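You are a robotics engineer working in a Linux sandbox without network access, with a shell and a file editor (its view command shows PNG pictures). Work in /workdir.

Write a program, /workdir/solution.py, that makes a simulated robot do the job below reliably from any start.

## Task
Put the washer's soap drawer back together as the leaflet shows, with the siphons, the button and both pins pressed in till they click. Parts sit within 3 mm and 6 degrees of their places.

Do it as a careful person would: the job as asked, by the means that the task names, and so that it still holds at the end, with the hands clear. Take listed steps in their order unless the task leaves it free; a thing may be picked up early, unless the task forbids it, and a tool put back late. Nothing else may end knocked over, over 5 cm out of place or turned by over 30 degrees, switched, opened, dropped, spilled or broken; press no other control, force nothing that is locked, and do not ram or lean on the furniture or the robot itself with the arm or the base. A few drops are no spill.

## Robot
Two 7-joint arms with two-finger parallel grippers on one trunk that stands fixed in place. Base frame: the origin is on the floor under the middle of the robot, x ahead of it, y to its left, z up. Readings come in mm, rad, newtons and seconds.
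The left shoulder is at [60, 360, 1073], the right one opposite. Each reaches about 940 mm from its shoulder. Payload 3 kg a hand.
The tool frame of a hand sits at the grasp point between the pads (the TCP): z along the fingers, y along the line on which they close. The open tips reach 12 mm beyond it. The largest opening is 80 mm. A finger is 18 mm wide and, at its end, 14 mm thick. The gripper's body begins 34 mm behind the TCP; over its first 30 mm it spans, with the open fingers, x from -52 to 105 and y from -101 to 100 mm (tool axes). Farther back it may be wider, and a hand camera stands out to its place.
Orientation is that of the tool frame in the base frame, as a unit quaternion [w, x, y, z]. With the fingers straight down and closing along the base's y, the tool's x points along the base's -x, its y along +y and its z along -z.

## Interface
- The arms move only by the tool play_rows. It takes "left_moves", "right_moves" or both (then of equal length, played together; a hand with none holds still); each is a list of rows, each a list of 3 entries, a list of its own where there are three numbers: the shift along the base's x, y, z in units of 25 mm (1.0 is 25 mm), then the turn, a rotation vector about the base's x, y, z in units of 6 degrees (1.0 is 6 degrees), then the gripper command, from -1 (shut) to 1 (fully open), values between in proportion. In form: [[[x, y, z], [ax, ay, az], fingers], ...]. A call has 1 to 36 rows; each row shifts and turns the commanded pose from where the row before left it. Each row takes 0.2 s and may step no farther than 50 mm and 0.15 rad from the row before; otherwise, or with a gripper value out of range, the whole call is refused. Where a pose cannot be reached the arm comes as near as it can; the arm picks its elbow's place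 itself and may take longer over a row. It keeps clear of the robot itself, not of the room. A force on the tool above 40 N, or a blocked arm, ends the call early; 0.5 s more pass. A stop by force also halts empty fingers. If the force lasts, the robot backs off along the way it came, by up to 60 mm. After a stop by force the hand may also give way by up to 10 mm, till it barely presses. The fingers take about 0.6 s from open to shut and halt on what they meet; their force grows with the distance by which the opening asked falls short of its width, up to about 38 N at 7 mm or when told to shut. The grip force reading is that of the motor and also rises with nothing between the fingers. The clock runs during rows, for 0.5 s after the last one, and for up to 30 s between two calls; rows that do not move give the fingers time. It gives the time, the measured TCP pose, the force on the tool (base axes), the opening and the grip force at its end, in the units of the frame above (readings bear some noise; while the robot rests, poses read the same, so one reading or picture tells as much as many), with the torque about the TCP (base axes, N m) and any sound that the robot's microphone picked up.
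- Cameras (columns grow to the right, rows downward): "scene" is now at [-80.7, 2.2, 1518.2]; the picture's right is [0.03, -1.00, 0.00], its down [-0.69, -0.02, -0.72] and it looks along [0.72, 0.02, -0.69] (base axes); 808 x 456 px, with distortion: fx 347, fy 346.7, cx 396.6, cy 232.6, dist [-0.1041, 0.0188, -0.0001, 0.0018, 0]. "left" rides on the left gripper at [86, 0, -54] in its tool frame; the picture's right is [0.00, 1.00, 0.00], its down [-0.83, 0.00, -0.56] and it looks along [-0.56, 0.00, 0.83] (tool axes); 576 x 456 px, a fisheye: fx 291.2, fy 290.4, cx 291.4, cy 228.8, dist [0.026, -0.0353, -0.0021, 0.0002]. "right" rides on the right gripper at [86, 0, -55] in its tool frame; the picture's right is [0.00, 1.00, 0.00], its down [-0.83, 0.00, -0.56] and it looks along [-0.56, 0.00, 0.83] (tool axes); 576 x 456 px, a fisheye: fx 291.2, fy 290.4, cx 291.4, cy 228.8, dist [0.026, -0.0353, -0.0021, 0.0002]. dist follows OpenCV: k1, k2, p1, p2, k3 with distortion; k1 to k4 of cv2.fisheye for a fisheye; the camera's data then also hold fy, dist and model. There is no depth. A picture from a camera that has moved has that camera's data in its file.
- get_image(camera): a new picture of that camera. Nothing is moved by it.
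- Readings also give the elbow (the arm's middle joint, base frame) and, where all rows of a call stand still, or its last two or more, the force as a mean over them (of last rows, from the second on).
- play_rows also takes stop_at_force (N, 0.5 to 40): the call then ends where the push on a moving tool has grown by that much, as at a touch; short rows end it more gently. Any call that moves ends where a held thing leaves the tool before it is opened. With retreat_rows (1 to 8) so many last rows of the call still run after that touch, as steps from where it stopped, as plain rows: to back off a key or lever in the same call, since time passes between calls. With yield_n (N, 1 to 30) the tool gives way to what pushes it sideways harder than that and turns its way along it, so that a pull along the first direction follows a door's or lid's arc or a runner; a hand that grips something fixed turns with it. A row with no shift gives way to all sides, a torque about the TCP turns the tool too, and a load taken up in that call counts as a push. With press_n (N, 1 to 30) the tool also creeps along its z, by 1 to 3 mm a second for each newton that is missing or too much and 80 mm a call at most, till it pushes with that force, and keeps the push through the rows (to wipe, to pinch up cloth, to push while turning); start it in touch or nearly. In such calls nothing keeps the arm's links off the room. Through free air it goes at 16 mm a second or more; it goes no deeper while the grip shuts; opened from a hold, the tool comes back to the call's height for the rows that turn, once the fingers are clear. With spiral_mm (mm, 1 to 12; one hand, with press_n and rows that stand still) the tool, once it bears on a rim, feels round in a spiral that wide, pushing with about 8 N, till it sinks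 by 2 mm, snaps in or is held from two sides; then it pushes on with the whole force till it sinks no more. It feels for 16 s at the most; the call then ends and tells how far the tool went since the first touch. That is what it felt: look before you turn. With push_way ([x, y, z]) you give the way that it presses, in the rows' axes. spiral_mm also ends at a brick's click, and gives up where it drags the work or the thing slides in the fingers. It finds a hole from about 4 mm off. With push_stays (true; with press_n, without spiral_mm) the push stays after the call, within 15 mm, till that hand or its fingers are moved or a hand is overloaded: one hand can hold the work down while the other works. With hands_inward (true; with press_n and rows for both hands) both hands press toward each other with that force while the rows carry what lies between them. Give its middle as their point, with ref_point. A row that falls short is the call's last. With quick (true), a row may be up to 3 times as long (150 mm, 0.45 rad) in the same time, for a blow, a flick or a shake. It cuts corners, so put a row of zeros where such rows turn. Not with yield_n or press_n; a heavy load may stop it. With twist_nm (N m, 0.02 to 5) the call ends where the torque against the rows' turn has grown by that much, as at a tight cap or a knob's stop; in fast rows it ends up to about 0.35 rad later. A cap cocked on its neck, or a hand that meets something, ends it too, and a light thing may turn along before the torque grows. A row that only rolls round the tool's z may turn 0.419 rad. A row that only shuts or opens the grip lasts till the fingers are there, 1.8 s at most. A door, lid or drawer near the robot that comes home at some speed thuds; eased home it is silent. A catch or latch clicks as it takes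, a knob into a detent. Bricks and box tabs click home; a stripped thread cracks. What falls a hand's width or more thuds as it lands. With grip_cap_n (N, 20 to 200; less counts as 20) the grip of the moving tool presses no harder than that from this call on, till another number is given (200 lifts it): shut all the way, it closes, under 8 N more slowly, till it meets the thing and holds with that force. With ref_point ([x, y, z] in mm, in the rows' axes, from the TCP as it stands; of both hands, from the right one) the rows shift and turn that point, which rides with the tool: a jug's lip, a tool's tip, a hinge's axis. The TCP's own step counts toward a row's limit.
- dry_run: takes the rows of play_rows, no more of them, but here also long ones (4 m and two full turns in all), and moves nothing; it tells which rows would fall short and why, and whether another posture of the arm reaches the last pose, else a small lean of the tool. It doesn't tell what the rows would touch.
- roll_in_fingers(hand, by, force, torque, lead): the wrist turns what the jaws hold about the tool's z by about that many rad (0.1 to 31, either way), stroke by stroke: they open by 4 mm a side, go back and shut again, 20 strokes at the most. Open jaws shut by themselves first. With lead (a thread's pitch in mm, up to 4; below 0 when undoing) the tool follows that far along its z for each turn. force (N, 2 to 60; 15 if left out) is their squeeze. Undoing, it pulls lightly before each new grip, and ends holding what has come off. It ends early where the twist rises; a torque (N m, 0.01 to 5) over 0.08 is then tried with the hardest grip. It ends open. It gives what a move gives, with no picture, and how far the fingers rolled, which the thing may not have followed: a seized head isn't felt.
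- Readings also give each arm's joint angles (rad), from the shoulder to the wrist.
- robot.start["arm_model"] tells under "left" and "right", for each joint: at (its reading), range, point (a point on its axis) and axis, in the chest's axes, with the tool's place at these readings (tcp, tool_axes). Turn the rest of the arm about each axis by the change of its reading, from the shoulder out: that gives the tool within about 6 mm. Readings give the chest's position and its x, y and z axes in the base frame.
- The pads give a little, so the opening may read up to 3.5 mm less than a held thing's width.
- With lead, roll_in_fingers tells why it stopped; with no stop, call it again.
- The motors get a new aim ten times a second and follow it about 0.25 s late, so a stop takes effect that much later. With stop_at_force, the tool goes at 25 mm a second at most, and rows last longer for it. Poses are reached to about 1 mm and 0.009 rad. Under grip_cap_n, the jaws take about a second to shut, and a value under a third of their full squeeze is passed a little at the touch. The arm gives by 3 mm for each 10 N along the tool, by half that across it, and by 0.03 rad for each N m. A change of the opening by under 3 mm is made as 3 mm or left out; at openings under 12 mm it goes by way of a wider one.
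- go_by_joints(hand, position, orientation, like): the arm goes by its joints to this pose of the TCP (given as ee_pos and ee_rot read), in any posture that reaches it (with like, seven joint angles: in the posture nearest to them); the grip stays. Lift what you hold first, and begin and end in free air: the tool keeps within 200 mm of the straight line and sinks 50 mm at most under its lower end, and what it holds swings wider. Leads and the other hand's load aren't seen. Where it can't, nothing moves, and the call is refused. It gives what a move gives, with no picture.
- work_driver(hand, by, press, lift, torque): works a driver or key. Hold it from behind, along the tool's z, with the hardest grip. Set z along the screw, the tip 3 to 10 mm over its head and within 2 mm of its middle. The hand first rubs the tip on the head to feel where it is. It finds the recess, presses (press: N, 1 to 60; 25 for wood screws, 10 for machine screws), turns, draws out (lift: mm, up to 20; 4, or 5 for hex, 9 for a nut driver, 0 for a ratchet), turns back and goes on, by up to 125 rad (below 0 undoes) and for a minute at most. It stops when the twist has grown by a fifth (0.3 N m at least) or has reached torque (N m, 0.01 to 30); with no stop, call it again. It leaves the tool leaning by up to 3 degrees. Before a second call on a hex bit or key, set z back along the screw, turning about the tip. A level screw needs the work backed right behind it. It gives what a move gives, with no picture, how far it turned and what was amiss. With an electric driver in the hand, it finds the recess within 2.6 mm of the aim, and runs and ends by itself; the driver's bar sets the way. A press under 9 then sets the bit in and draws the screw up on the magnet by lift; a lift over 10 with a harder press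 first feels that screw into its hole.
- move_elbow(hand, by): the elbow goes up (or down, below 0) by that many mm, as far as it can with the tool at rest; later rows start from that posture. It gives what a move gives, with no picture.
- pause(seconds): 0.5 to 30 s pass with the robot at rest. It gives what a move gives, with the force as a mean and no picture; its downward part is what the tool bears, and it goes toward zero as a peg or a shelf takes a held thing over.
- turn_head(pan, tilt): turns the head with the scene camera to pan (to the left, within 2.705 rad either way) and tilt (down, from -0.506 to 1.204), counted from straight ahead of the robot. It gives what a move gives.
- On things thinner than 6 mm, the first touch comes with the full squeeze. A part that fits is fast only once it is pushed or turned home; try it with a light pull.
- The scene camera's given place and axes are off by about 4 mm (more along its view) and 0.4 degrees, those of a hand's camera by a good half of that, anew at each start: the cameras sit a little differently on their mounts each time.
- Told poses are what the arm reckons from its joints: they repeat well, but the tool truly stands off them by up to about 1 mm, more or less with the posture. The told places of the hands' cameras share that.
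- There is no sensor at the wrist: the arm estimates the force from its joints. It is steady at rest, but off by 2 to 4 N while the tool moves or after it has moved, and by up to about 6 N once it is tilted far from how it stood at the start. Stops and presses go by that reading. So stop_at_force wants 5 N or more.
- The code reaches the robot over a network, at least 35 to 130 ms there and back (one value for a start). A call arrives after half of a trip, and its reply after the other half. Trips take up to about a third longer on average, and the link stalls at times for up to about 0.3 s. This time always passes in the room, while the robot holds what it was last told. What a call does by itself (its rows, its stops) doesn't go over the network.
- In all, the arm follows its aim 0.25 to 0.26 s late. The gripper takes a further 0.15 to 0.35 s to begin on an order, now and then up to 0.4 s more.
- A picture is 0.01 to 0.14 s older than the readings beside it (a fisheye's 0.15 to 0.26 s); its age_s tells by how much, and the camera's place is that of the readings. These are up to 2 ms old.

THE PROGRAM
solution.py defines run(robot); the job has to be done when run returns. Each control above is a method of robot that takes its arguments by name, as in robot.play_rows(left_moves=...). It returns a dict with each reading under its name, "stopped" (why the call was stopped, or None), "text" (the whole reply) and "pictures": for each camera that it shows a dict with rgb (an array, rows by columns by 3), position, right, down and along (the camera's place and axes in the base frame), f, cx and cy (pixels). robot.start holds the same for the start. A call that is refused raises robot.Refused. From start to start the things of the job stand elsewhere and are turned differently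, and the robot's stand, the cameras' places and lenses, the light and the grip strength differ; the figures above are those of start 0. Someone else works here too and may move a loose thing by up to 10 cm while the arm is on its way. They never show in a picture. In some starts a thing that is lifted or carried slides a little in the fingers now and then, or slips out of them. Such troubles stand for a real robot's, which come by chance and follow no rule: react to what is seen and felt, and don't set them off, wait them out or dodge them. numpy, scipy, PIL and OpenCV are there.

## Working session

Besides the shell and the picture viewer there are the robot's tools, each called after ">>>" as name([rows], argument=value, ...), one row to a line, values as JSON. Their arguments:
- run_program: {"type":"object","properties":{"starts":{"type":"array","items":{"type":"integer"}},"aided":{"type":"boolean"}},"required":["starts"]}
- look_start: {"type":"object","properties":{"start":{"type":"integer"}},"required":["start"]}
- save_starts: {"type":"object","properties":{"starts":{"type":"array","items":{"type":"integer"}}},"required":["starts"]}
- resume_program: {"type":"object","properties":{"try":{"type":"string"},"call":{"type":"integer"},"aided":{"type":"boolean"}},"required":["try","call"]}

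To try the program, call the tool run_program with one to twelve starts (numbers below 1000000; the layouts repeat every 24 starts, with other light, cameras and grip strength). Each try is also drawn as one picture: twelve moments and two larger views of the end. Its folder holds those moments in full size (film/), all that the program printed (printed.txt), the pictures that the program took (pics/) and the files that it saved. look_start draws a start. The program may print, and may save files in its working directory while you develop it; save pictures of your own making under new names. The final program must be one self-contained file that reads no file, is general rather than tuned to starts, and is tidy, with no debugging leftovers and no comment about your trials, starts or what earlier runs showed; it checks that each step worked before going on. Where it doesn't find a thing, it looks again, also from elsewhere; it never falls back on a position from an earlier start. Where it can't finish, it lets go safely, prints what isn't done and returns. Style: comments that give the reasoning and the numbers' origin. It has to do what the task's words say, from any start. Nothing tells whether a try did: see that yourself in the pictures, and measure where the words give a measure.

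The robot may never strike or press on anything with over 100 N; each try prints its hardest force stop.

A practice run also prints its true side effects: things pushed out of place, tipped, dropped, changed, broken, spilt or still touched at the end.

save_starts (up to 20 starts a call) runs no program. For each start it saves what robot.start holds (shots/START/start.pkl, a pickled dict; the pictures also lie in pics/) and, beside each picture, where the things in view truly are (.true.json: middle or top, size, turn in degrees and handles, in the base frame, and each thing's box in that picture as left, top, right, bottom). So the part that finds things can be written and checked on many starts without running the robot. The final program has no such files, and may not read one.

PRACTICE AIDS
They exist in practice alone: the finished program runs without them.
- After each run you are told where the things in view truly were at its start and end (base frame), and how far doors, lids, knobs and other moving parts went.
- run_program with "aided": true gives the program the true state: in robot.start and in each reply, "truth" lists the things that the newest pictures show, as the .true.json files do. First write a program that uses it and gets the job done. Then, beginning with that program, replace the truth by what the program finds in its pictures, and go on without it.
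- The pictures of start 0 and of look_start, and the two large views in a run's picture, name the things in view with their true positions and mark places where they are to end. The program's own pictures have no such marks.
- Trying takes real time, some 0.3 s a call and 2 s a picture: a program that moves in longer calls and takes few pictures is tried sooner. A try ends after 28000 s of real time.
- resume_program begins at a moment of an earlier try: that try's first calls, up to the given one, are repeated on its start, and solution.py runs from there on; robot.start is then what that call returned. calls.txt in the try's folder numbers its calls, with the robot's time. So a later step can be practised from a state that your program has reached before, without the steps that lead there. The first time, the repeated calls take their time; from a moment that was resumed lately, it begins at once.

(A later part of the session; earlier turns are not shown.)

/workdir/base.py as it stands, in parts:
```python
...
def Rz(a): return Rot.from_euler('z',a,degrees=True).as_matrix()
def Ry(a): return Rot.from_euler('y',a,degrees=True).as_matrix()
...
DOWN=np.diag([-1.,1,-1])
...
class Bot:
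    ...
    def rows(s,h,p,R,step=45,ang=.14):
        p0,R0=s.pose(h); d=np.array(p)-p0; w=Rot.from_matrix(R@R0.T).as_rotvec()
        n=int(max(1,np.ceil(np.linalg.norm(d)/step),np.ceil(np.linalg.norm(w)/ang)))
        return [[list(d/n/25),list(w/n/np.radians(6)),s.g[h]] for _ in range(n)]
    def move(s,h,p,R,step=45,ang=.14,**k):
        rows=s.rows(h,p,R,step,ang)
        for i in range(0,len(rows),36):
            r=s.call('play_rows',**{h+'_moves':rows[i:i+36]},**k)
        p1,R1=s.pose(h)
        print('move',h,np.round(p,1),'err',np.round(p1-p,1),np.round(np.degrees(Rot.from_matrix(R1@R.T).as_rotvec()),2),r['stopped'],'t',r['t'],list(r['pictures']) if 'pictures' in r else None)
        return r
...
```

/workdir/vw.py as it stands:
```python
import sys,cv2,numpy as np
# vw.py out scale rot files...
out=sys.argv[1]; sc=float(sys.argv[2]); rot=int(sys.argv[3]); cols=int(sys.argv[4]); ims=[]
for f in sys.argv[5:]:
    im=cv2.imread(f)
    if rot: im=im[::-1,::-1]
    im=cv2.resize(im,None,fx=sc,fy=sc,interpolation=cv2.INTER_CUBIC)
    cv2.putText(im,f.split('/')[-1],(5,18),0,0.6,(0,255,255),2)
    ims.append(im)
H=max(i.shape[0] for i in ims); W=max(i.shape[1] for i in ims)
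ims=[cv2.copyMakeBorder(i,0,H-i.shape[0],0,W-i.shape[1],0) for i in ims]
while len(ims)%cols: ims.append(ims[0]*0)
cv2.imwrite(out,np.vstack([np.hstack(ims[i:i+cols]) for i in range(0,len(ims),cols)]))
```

View /workdir/tmp/a.png

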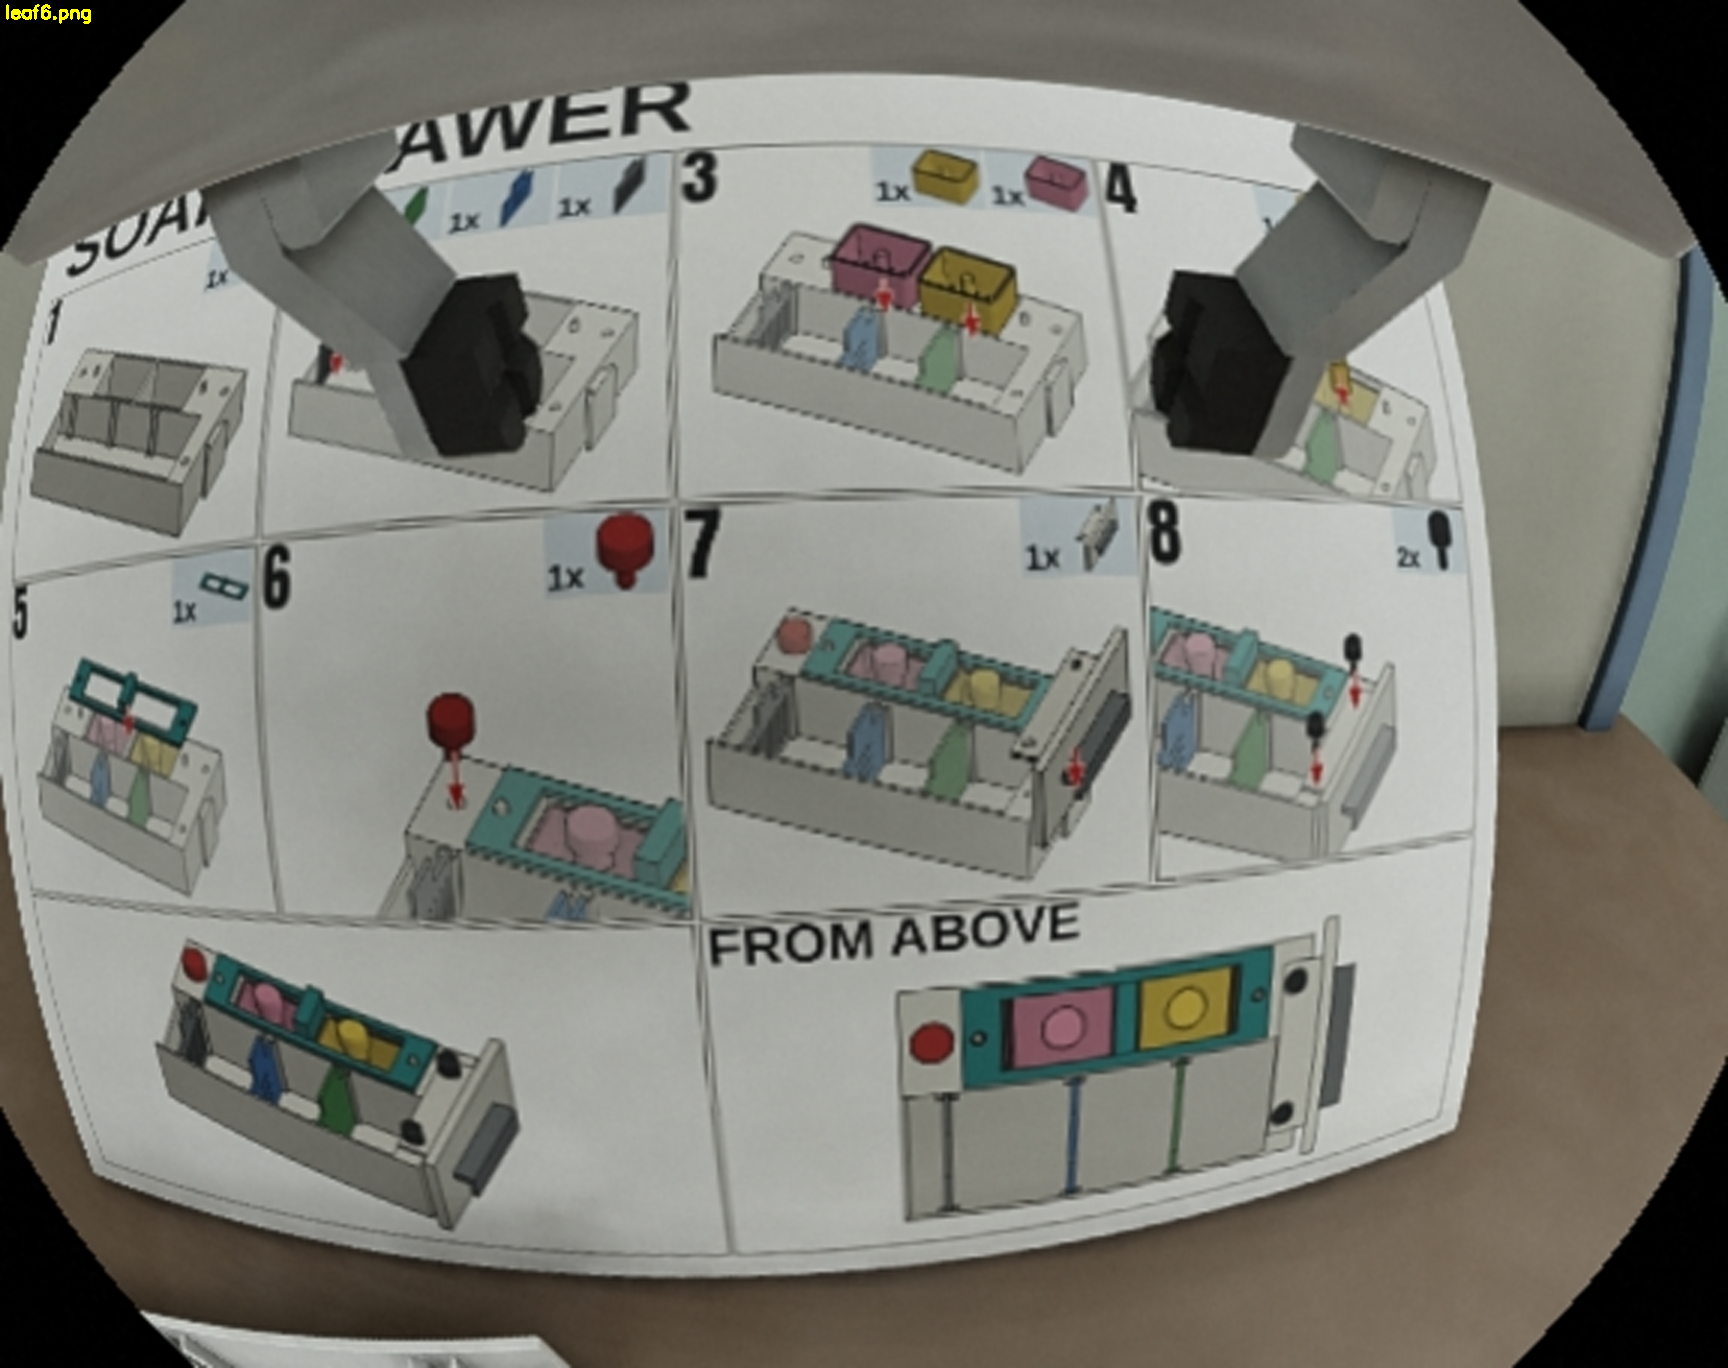

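```bash
cd /workdir; D=runs/005_start15; tail -n +2 $D/printed.txt | cut -c1-130 | awk 'NR%3==1' | head -60;  python3 vw.py tmp/a.png 1.5 1 2 $D/body[0-5].png
```

```text
move left [558.4 327.5 901.6] err [-0.3 -0.2  0.1] [0.   0.11 0.  ] None t 3.6 []
move left [734.1 135.8 901.8] err [ 0.   0.  -0.1] [0. 0. 0.] None t 9.2 []
move left [700.1 112.7 903.8] err [ 0.   0.  -0.1] [0. 0. 0.] None t 13.6 []
move left [719.9 126.4 903.8] err [ 0.  0. -0.] [0. 0. 0.] None t 18.6 []
move left [719.3  98.1 901.8] err [ 0.3  0.2 -0. ] [0. 0. 0.] None t 25.1 []
move left [737.5 137.9 901.8] err [ 0.   0.  -0.1] [0. 0. 0.] None t 33.1 []
move left [737.6  85.2 900. ] err [0.2 0.  0.1] [0.16 0.03 0.  ] None t 40.1 []
move left [742.9 109.9 900. ] err [-0.1 -0.4  0.1] [0.08 0.11 0.48] None t 44.1 []
move left [742.6 109.5 900. ] err [ 0.   0.2 -0.2] [0.08 0.09 0.07] None t 47.8 []
move left [742.6 109.5 900. ] err [0. 0. 0.] [-0.07 -0.09  0.  ] None t 51.5 []
move left [743.6 118.4 900. ] err [-0.1 -0.1 -0.1] [-0.   -0.01 -0.16] None t 55.1 []
move left [743.5 118.5 900. ] err [ 0.   0.  -0.1] [0. 0. 0.] None t 58.8 []
move left [743.5 118.5 900. ] err [ 0.   0.  -0.1] [0. 0. 0.] None t 62.4 []
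move left [743.5 118.5 900. ] err [ 0.   0.  -0.1] [0. 0. 0.] None t 66.1 []
move left [743.5 118.5 900. ] err [ 0.   0.  -0.1] [0. 0. 0.] None t 69.8 []
move left [743.5 118.5 900. ] err [ 0.   0.  -0.1] [0. 0. 0.] None t 73.4 []
move left [743.5 118.5 900. ] err [ 0.   0.  -0.1] [0. 0. 0.] None t 77.0 []
move left [743.5 118.5 900. ] err [ 0.   0.  -0.1] [0. 0. 0.] None t 80.7 []
move left [ 450  450 1050] err [ 293.5 -331.5 -150.1] [ -3.28   5.25 102.02] None t 84.5 []
move right [ 758.6 -137.   854.8] err [-22.9 -21.4  42.6] [-0.02 -2.4   0.36] None t 90.0 []
move right [ 714.2 -137.   860.9] err [0.3 0.1 0.1] [ 0.12 -0.14 -0.23] None t 94.8 []
move right [ 721.3 -147.1  860.9] err [ 0.1  0.9 -0.1] [ 0.36 -0.09 -0.2 ] None t 100.2 []
move right [ 731.9 -145.3  860.9] err [-0.2 -0.  -0.2] [-0.15 -0.08 -0.05] None t 105.4 []
move right [ 721.3 -126.9  860.9] err [ 1.8 -3.7 39.1] [-2.000e-02 -6.000e-02 -2.844e+01] None t 112.7 []
move right [ 731.9 -128.7  860.9] err [-0.3 -0.4  0.7] [-0.1   0.18  0.05] None t 116.9 []
move right [624.4 -88.  789.1] err [ 81.1 -31.1 110.2] [-21.48  -9.94 -95.75] None t 121.4 []
move right [603.9 -82.4 800.1] err [101.4 -36.7 100.4] [  -2.01    9.01 -120.04] None t 125.1 []
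move right [584.9 -73.9 800.1] err [-0.5  0.4  0.3] [-0.06  0.1  -0.05] None t 132.8 []
move right [ 595.1 -102.1  800.1] err [-0.1  2.  94.3] [  0.02   0.14 -12.21] None t 141.0 []
move right [ 683.2 -308.   784.2] err [-88.5 207.9 115.6] [-17.86 -20.52 -80.82] None t 144.7 []
move right [ 663.5 -317.   796. ] err [-68.8 217.  103.8] [  0.06  -0.   -52.21] None t 148.3 []
move right [ 657.  -292.5  796. ] err [-62.3 192.5 103.8] [ 5.0000e-02  5.0000e-02 -1.4221e+02] None t 151.9 []
move right [ 519.2 -172.   781.2] err [ 75.3  72.  119.5] [-17.86 -20.52 -80.82] None t 155.6 []
move right [ 500.4 -179.3  793. ] err [ 94.4  79.3 106.9] [  0.06   0.   -58.21] None t 159.3 []
move right [ 491.3 -155.6  793. ] err [103.5  55.6 106.9] [ 5.0000e-02  6.0000e-02 -1.4821e+02] None t 162.9 []
move right [ 716.2 -250.   801.9] err [-121.4  150.    98. ] [-21.43 -24.61 -80.2 ] None t 166.6 []
move right [ 680.  -237.2  820.4] err [-85.2 137.2  79.5] [   1.06  -14.94 -171.59] None t 170.2 []
```

View /workdir/tmp/a.png

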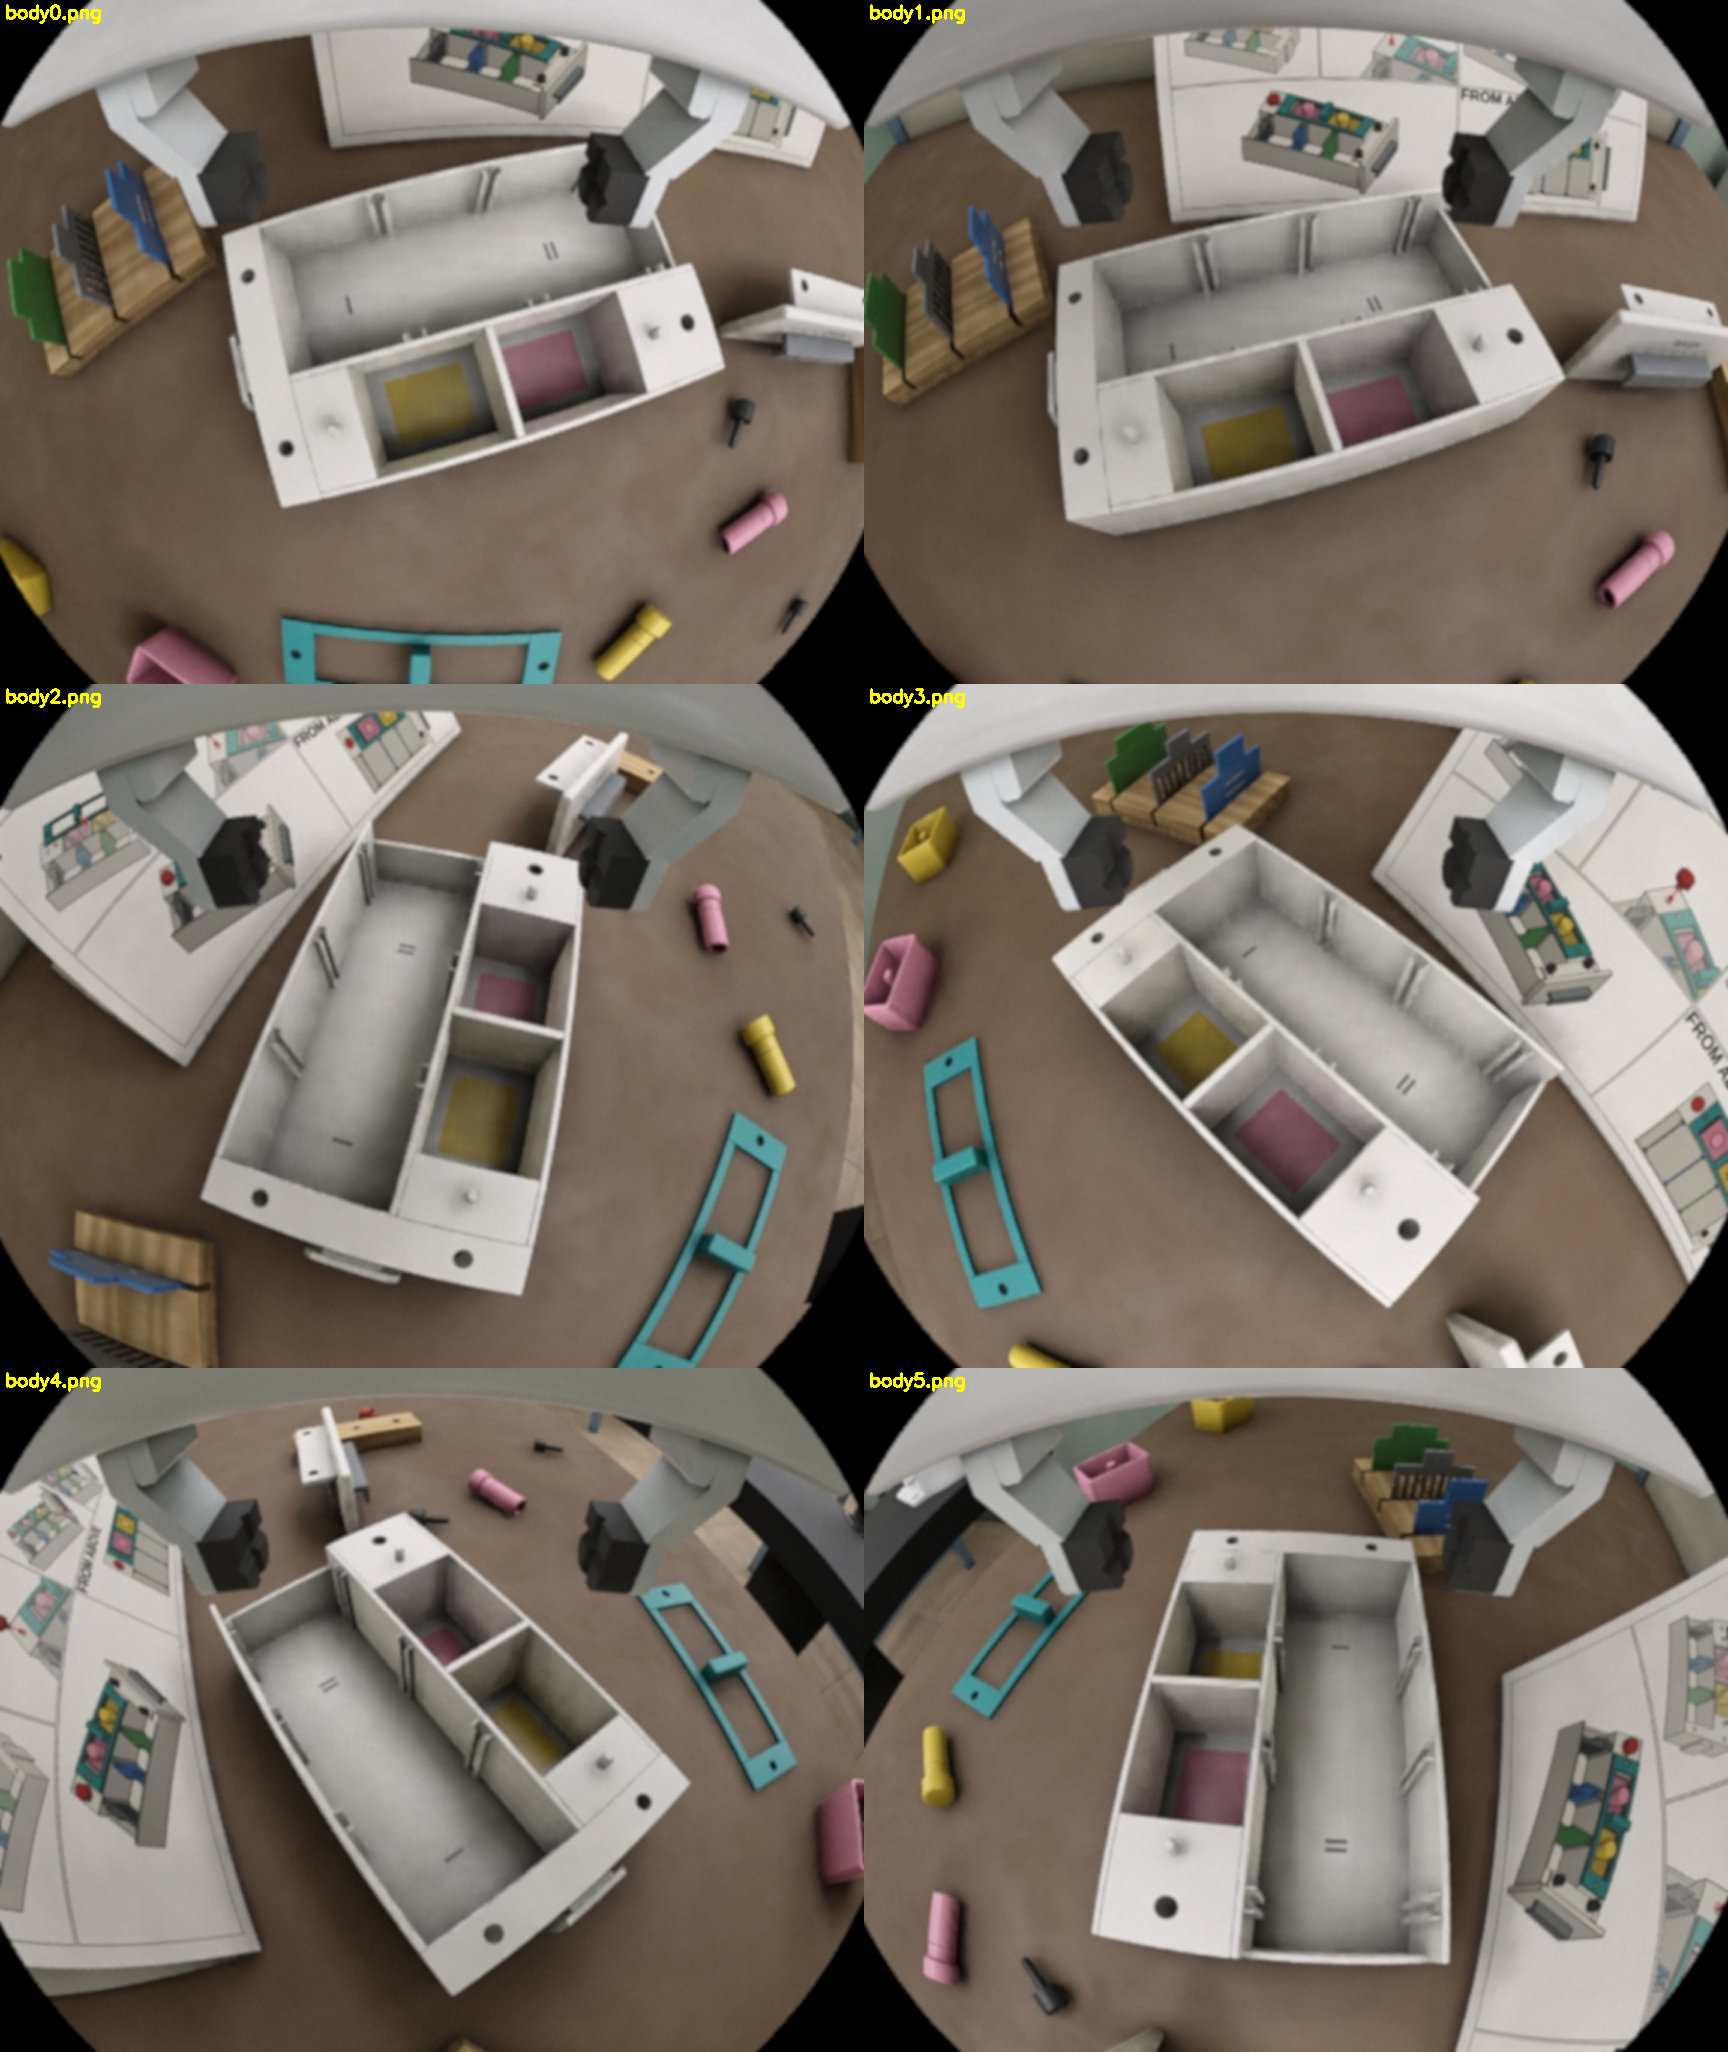

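```bash
cd /workdir; D=runs/005_start15; python3 -c "
import pickle,glob,os
for f in sorted(glob.glob('$D/*.pkl'),key=os.path.getmtime):
    p,r=pickle.load(open(f,'rb'))
    h='left' if any(k in f for k in ['body','block','cup','cover']) else 'right'
    print(r['t'],f.split('/')[-1],r[h+'_ee_pos'],r[h+'_joint angles'],r[h+'_elbow'],r.get(h+' joints allow a turn about the tool\'s z of'))
print(r['text'])
" | sort -n;  python3 vw.py tmp/a.png 1.5 1 2 $D/front[0-5].png
```

```text
Traceback (most recent call last):
  File "<string>", line 6, in <module>
    print(r['t'],f.split('/')[-1],r[h+'_ee_pos'],r[h+'_joint angles'],r[h+'_elbow'],r.get(h+' joints allow a turn about the tool\'s z of'))
          ~^^^^^
KeyError: 't'
```

View /workdir/tmp/a.png

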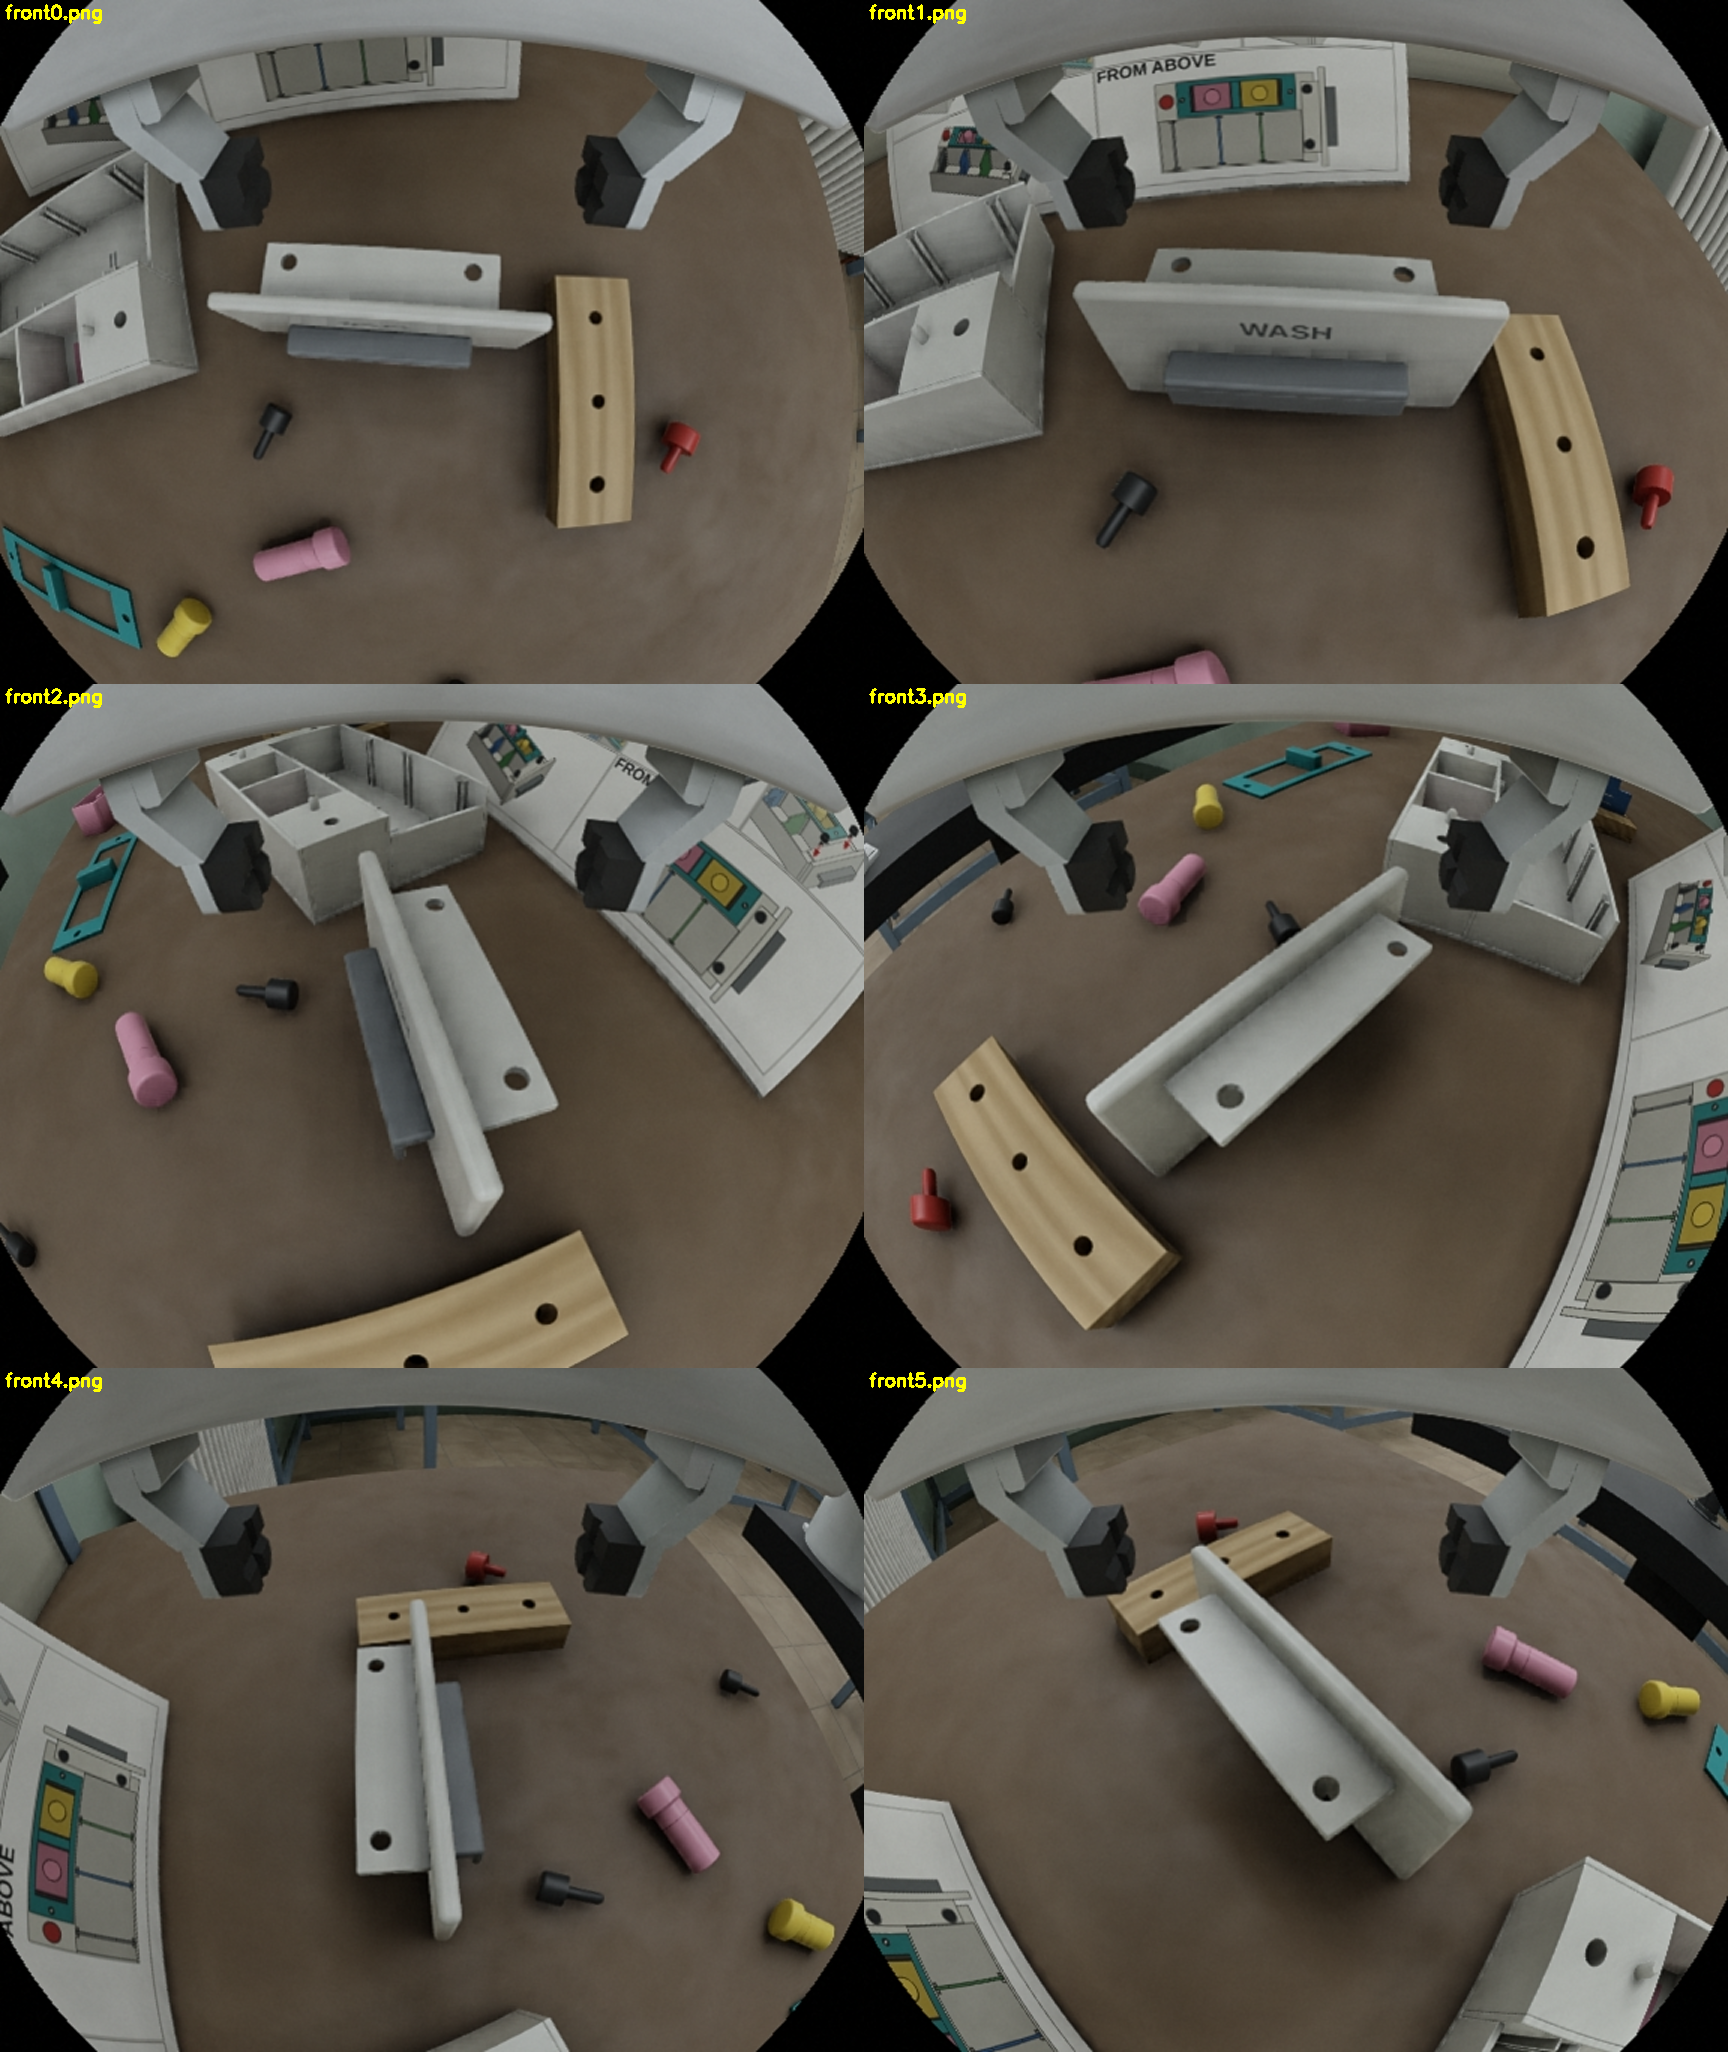

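```bash
cd /workdir; D=runs/005_start15; sed -n 12,26p $D/printed.txt | cut -c1-130; cat > ex3.py <<'E'
def run(robot):
    b=Bot(robot)
    b.g['right']=1
    R=Rz(110)@Ry(4.2)@DOWN
    b.move('right',[450,-450,1050],DOWN)
    r=b.move('left',[737,85,900],R); print(r['text'])
    r=b.move('left',[800,354,900],Ry(24)@DOWN); print(r['text'])
    r=robot.dry_run(left_moves=b.rows('left',[450,450,1050],DOWN)); print(r)
    r=b.move('left',[450,450,1050],DOWN); print(r['text'])
    r=b.move('right',[594,-100,900],Rz(-80)@DOWN); print(r['text'])
    r=b.move('right',[683,-308,900],Ry(24)@DOWN); print(r['text'])
E
cat base.py ex3.py > solution.py
```

```text
move left [719.6  97.4 903.8] err [-0.2  0.3  0.8] [0.04 0.22 0.21] None t 22.2 []
move left [719.6  97.4 903.8] err [-0.3  0.7 -0.6] [ 0.03  0.21 -0.04] None t 23.1 []
move left [719.3  98.1 901.8] err [ 0.3  0.2 -0. ] [0. 0. 0.] None t 25.1 []
move left [737.7 138.5 901.8] err [-0.1 -0.4 -0.2] [-0.15  0.21 -0.45] None t 30.2 []
move left [737.7 138.5 901.8] err [-0.2 -0.5 -0.3] [ 0.01 -0.26  0.27] None t 31.1 []
move left [737.5 137.9 901.8] err [ 0.   0.  -0.1] [0. 0. 0.] None t 33.1 []
move left [737.7  85.5 901.8] err [-0.2  0.8  1. ] [ 0.17 -0.39 -0.26] None t 37.3 []
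move left [737.7  85.5 901.8] err [ 0.  -0.7 -1.1] [-0.1   0.23 -0.12] None t 38.1 []
move left [737.6  85.2 900. ] err [0.2 0.  0.1] [0.16 0.03 0.  ] None t 40.1 []
move left [790.8 354.  900. ] err [-4.880e+01 -2.466e+02 -1.000e-01] [ 17.71 -12.16 100.1 ] None t 41.3 []
move left [790.8 354.  868.3] err [ -47.8 -244.9   31.2] [ 17.5  -12.09  99.72] None t 42.1 []
move left [742.9 109.9 900. ] err [-0.1 -0.4  0.1] [0.08 0.11 0.48] None t 44.1 []
move left [757.7 368.3 900. ] err [ -15.1 -258.8    0. ] [ -0.93   9.28 161.23] None t 44.9 []
move left [757.7 368.3 870.1] err [ -15.1 -258.7   29.9] [ -0.93   9.28 161.23] None t 45.7 []
move left [742.6 109.5 900. ] err [ 0.   0.2 -0.2] [0.08 0.09 0.07] None t 47.8 []
```

>>> run_program(starts=[15], aided=true)

```text
start 15: the program ran to its end; ended at 18 s after 7 calls; force stops 0; side effects: none; picture: runs/006_start15/film.png
truly, at the start (base frame, mm): soap drawer body middle [728.0, 112.0, 772.0], turned 106.0 degrees; strainer middle [766.0, 354.0, 778.0], turned -59.0 degrees; gel gate middle [792.0, 311.0, 779.0], turned -59.0 degrees; prewash divider middle [741.0, 397.0, 778.0], turned -59.0 degrees; softener cup middle [483.0, 297.0, 762.0], turned -119.0 degrees; bleach cup middle [507.0, 482.0, 762.0], turned 77.0 degrees; cup cover middle [513.0, 138.0, 749.0], turned -93.0 degrees; drawer front middle [725.0, -137.0, 775.0], turned 176.0 degrees; softener siphon middle [590.0, -88.0, 751.0], turned 112.0 degrees; bleach siphon middle [520.0, 3.0, 751.0], turned 141.0 degrees; release button middle [648.0, -308.0, 751.0], turned -32.0 degrees; locking pin middle [484.0, -172.0, 748.0], turned -114.0 degrees; locking pin middle [661.0, -70.0, 748.0], turned -106.0 degrees; draining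 block middle [766.0, 354.0, 751.0], turned -59.0 degrees; pin holder middle [680.0, -250.0, 752.0], turned -90.0 degrees; leaflet middle [959.0, -3.0, 873.0], turned -85.0 degrees
truly, at the end (base frame, mm): soap drawer body middle [728.0, 112.0, 772.0], turned 106.0 degrees; strainer middle [766.0, 354.0, 778.0], turned -59.0 degrees; gel gate middle [792.0, 311.0, 779.0], turned -59.0 degrees; prewash divider middle [741.0, 397.0, 778.0], turned -59.0 degrees; softener cup middle [483.0, 297.0, 762.0], turned -119.0 degrees; bleach cup middle [507.0, 482.0, 762.0], turned 77.0 degrees; cup cover middle [513.0, 138.0, 749.0], turned -93.0 degrees; drawer front middle [725.0, -137.0, 775.0], turned 176.0 degrees; softener siphon middle [590.0, -88.0, 751.0], turned 112.0 degrees; bleach siphon middle [520.0, 3.0, 751.0], turned 141.0 degrees; release button middle [648.0, -308.0, 751.0], turned -32.0 degrees; locking pin middle [484.0, -172.0, 748.0], turned -114.0 degrees; locking pin middle [661.0, -70.0, 748.0], turned -106.0 degrees; pin holder middle [680.0, -250.0, 752.0], turned -90.0 degrees; leaflet middle [959.0, -3.0, 873.0], turned -85.0 degrees; draining block middle [766.0, 354.0, 751.0], turned -59.0 degrees
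ce: [0.6, -0.9, 0.4]
left_ft_torque: [0.05, -0.1, -0.01]
left_opening: 80.0
left_finger_force: 0.1
left_joint angles: [-0.077, -0.424, -0.141, 2.56, -0.066, 1.002, -0.169]
left_elbow: [4.3, 367.0, 1395.0]
right_ee_pos: [450.0, -449.4, 1049.8]
right_ee_rot: [0.0, 0.0, 1.0, 0.0]
right_wrist_force: [0.9, -1.9, 0.2]
right_ft_torque: [0.15, 0.12, -0.06]
right_opening: 80.0
right_finger_force: 0.0
right_joint angles: [-0.023, -0.435, -0.194, 2.567, -0.096, 1.004, -0.147]
right_elbow: [-0.2, -374.0, 1394.0]
left joints allow a turn about the tool's z of: [4.189, -3.142]
chest position: [-0.2, 0.0, 1073.2]
chest axes: [[1.0, 0.0001, 0.0], [-0.0001, 1.0, 0.0], [0.0, 0.0, 1.0]]
head pan, tilt: [0.14, 0.812]
move right [ 594 -100  900] err [-0.2  0.3 -0.6] [-0.31 -0.19 -0.18] None t 15.5 []
t: 15.5
left_ee_pos: [451.5, 449.0, 1050.1]
left_ee_rot: [0.0, 0.0, 1.0, -0.001]
left_wrist_force: [0.3, 0.1, 0.2]
left_ft_torque: [-0.03, 0.08, 0.01]
left_opening: 80.0
left_finger_force: 0.1
left_joint angles: [-0.077, -0.426, -0.141, 2.562, -0.066, 1.002, -0.169]
left_elbow: [2.9, 366.9, 1395.1]
right_ee_pos: [593.8, -99.7, 899.4]
right_ee_rot: [0.003, 0.644, 0.765, -0.001]
right_wrist_force: [0.1, -0.4, -0.9]
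right_ft_torque: [0.23, -0.03, -0.01]
right_opening: 80.0
right_finger_force: 0.0
right_joint angles: [0.279, 0.37, 0.18, 2.051, -0.106, 0.73, 1.925]
right_elbow: [239.1, -293.0, 1338.0]
right joints allow a turn about the tool's z of: [0.175, -6.109]
chest position: [-0.4, -0.2, 1073.2]
chest axes: [[1.0, 0.0, 0.0002], [0.0, 1.0, 0.0002], [-0.0002, -0.0002, 1.0]]
head pan, tilt: [0.14, 0.812]
move right [ 683 -308  900] err [ 0.3 -0.4  1. ] [0.07 0.37 0.34] None t 18.3 []
t: 18.3
left_ee_pos: [451.6, 449.3, 1049.9]
left_ee_rot: [0.0, 0.0, 1.0, -0.001]
left_wrist_force: [1.6, -0.6, 0.4]
left_ft_torque: [0.14, 0.16, 0.06]
left_opening: 80.0
left_finger_force: 0.1
left_joint angles: [-0.077, -0.426, -0.141, 2.562, -0.066, 1.004, -0.169]
left_elbow: [2.9, 366.9, 1395.1]
right_ee_pos: [683.3, -308.4, 901.0]
right_ee_rot: [-0.211, -0.003, 0.977, 0.0]
right_wrist_force: [1.9, 0.1, 1.5]
right_ft_torque: [-0.4, 0.02, -0.11]
right_opening: 80.0
right_finger_force: 0.0
right_joint angles: [-0.154, 0.707, 0.298, 1.461, -0.147, 1.428, 0.162]
right_elbow: [326.0, -376.9, 1262.0]
right joints allow a turn about the tool's z of: [2.094, -4.189]
chest position: [-0.3, 0.1, 1073.2]
chest axes: [[1.0, 0.0, 0.0001], [0.0, 1.0, -0.0001], [-0.0001, 0.0001, 1.0]]
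head pan, tilt: [0.14, 0.812]
```

```bash
cd /workdir; D=runs/006_start15; grep -v -E "^(chest|head|right_|left_(wrist|ft|open|finger))" $D/printed.txt | cut -c1-700 | head -40; sed -n 56,100p runs/005_start15/printed.txt | cut -c1-130 | head -20
```

```text
move right [ 450 -450 1050] err [-0.3  0.5 -0.3] [ 0.23 -0.23  0.  ] None t 2.4 []
move left [737  85 900] err [0.9 1.3 1.2] [-0.25  0.04  0.13] None t 5.8 []
t: 5.8
left_ee_pos: [737.9, 86.3, 901.2]
left_ee_rot: [0.023, 0.819, -0.572, 0.031]
left_joint angles: [0.686, 0.773, -0.412, 1.44, 0.421, 0.965, 2.073]
left_elbow: [293.1, 212.0, 1247.1]
left joints allow a turn about the tool's z of: [6.283, 0.0]
move left [800 354 900] err [-14.2 -48.9  -0.5] [ 3.26 -2.59 19.19] None t 9.0 []
t: 9.0
left_ee_pos: [785.8, 305.1, 899.5]
left_ee_rot: [-0.183, -0.169, 0.969, -0.007]
left_joint angles: [0.072, 1.22, -0.082, 0.515, 0.166, 1.766, 0.379]
left_elbow: [384.9, 343.0, 1103.9]
left hand out of reach, approached as far as the arm can: row 12 (row 12: the arm is stretched; short by 10.0 mm and 0.07 rad)
left joints allow a turn about the tool's z of: [4.014, -1.745]
{'stopped': None, 'text': 'every row is in reach', 'every row is in reach': '', 'truth': [{'name': 'soap drawer body', 'centre': [728.0, 112.0, 772.0], 'size': [237.0, 136.0, 64.0], 'yaw': 106.0, 'tilt': 0, 'foot_top_z': [740.0, 804.0]}, {'name': 'strainer', 'centre': [766.0, 354.0, 778.0], 'size': [3.0, 74.0, 64.0], 'yaw': -59.0, 'tilt': 0, 'foot_top_z': [746.0, 810.0]}, {'name': 'gel gate', 'centre': [792.0, 311.0, 779.0], 'size': [3.0, 74.0, 66.0], 'yaw': -59.0, 'tilt': 0, 'foot_top_z': [746.0, 812.0]}, {'name': 'prewash divider', 'centre': [741.0, 397.0, 778.0], 'size': [3.0, 74.0, 65.0], 'yaw': -59.0, 'tilt': 0, 'foot_top_z': [746.0, 811.0]}, {'name': 'softener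 cup', 'centre': [483.0, 2
move left [ 450  450 1050] err [ 1.8 -1.  -0.2] [-0.11  0.    0.  ] None t 12.9 []
t: 12.9
left_ee_pos: [451.8, 449.0, 1049.8]
left_ee_rot: [0.0, 0.0, 1.0, -0.001]
left_joint angles: [-0.077, -0.424, -0.141, 2.56, -0.066, 1.002, -0.169]
left_elbow: [4.3, 367.0, 1395.0]
left joints allow a turn about the tool's z of: [4.189, -3.142]
move right [ 594 -100  900] err [-0.2  0.3 -0.6] [-0.31 -0.19 -0.18] None t 15.5 []
t: 15.5
left_ee_pos: [451.5, 449.0, 1050.1]
left_ee_rot: [0.0, 0.0, 1.0, -0.001]
left_joint angles: [-0.077, -0.426, -0.141, 2.562, -0.066, 1.002, -0.169]
left_elbow: [2.9, 366.9, 1395.1]
right joints allow a turn about the tool's z of: [0.175, -6.109]
move right [ 683 -308  900] err [ 0.3 -0.4  1. ] [0.07 0.37 0.34] None t 18.3 []
t: 18.3
left_ee_pos: [451.6, 449.3, 1049.9]
left_ee_rot: [0.0, 0.0, 1.0, -0.001]
left_joint angles: [-0.077, -0.426, -0.141, 2.562, -0.066, 1.004, -0.169]
left_elbow: [2.9, 366.9, 1395.1]
right joints allow a turn about the tool's z of: [2.094, -4.189]
move left [ 450  450 1050] err [ 293.5 -331.5 -150.1] [ -3.28   5.25 102.02] None t 84.5 []
move right [ 449.9 -449.3  900. ] err [-0.1 -0.8  0.5] [ 0.    0.   -0.11] None t 85.9 []
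move right [ 758.6 -137.   900. ] err [-21.5 -22.2  -1.4] [ 0.06 -2.29  0.22] None t 89.2 []
move right [ 758.6 -137.   854.8] err [-22.9 -21.4  42.6] [-0.02 -2.4   0.36] None t 90.0 []
move right [ 735.7 -158.5  900. ] err [0.  0.1 0. ] [0. 0. 0.] None t 92.1 []
move right [ 714.2 -137.   900. ] err [-0.1  0.1  0.1] [ 0.    0.44 -0.23] None t 93.8 []
move right [ 714.2 -137.   860.9] err [0.3 0.1 0.1] [ 0.12 -0.14 -0.23] None t 94.8 []
move right [ 714.4 -137.   900. ] err [ 0.4  0.  -0.2] [0. 0. 0.] None t 96.8 []
move right [ 721.3 -147.1  900. ] err [-0.6 -0.2  0.2] [-0.22 -0.07  0.46] None t 99.2 []
move right [ 721.3 -147.1  860.9] err [ 0.1  0.9 -0.1] [ 0.36 -0.09 -0.2 ] None t 100.2 []
move right [ 721.4 -146.3  900. ] err [-0.1 -0.7 -1.2] [0. 0. 0.] None t 102.3 []
move right [ 731.9 -145.3  900. ] err [0.5 0.1 0.8] [-0.15 -0.08  0.2 ] None t 104.5 []
move right [ 731.9 -145.3  860.9] err [-0.2 -0.  -0.2] [-0.15 -0.08 -0.05] None t 105.4 []
move right [ 731.6 -145.3  900. ] err [-0.2 -0.1  0.4] [0. 0. 0.] None t 107.6 []
move right [ 721.3 -126.9  900. ] err [ 2.8 -4.6  0.6] [-2.000e-02 -7.000e-02 -2.901e+01] None t 111.9 []
move right [ 721.3 -126.9  860.9] err [ 1.8 -3.7 39.1] [-2.000e-02 -6.000e-02 -2.844e+01] None t 112.7 []
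move right [ 723.  -130.6  900. ] err [ 0.   0.  -0.1] [0. 0. 0.] None t 114.7 []
move right [ 731.9 -128.7  900. ] err [ 0.1  0.5 -0.8] [-0.06 -0.18 -0.46] None t 116.1 []
move right [ 731.9 -128.7  860.9] err [-0.3 -0.4  0.7] [-0.1   0.18  0.05] None t 116.9 []
move right [ 731.4 -129.1  900. ] err [ 0.5 -0.5 -0.1] [0. 0. 0.] None t 119.0 []
```

```bash
cd /workdir; cat > kin_test.py <<'E'
import pickle,numpy as np
from scipy.spatial.transform import Rotation as Rot
np.set_printoptions(precision=3,suppress=True,linewidth=150)
def fk(m,q):
    R=np.eye(3);t=np.zeros(3);P=[];A=[]
    for i in range(7):
        a=np.array(m['axis'][i]);a/=np.linalg.norm(a);p=np.array(m['point'][i])
        P.append(R@p+t);A.append(R@a)
        Ri=Rot.from_rotvec(a*(q[i]-m['at'][i])).as_matrix()
        t=t+R@(p-Ri@p);R=R@Ri
    return R@np.array(m['tcp'])+t,R@np.array(m['tool_axes']).T,np.array(P),np.array(A)
for s in (0,5):
  d=pickle.load(open(f'shots/{s}/start.pkl','rb'))
  for h in ('left','right'):
    p,R,P,A=fk(d['arm_model'][h],np.zeros(7))
    print(h,p);print(R.ravel());print(P.ravel());print(A.ravel())
E
python3 kin_test.py
```

```text
left [-28.08  360.008 907.014]
[ 1.  0.  0. -0.  1.  0. -0. -0.  1.]
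[ 60.    360.      0.     60.    360.      0.     59.961 360.033 316.045 142.448 360.021 315.99   59.886 360.005 700.034  59.886 360.005 700.034
 -28.064 360.028 807.014]
[ 0.  0. -1. -0.  1.  0. -0. -0. -1.  0.  1.  0.  0.  0. -1.  0.  1.  0. -0. -0. -1.]
right [ -28.023 -360.074  907.06 ]
[ 1.  0. -0. -0.  1. -0.  0.  0.  1.]
[  60.    -360.       0.      60.    -360.       0.      60.04  -360.048  316.033  142.525 -359.962  316.045   60.042 -359.996  700.06    60.042
 -359.996  700.06   -27.992 -360.078  807.06 ]
[ 0.  0.  1. -0.  1.  0. -0. -0.  1. -0.  1.  0. -0. -0.  1. -0.  1.  0. -0. -0.  1.]
left [-27.903 359.935 907.033]
[ 1. -0.  0.  0.  1. -0. -0.  0.  1.]
[ 60.    360.      0.     60.    360.      0.     60.019 359.95  316.039 142.496 360.024 316.031  60.119 359.998 700.055  60.119 359.998 700.055
 -27.883 359.969 807.033]
[ 0.  0. -1. -0.  1.  0. -0.  0. -1. -0.  1.  0. -0.  0. -1. -0.  1.  0. -0.  0. -1.]
right [ -27.877 -359.971  906.949]
[ 1. -0. -0.  0.  1. -0.  0.  0.  1.]
[  60.    -360.       0.      60.    -360.       0.      60.034 -359.992  315.983  142.531 -359.978  315.969   60.085 -359.997  699.943   60.085
 -359.997  699.943  -27.886 -359.98   806.949]
[ 0.  0.  1.  0.  1.  0. -0. -0.  1. -0.  1. -0.  0.  0.  1. -0.  1. -0. -0. -0.  1.]
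```

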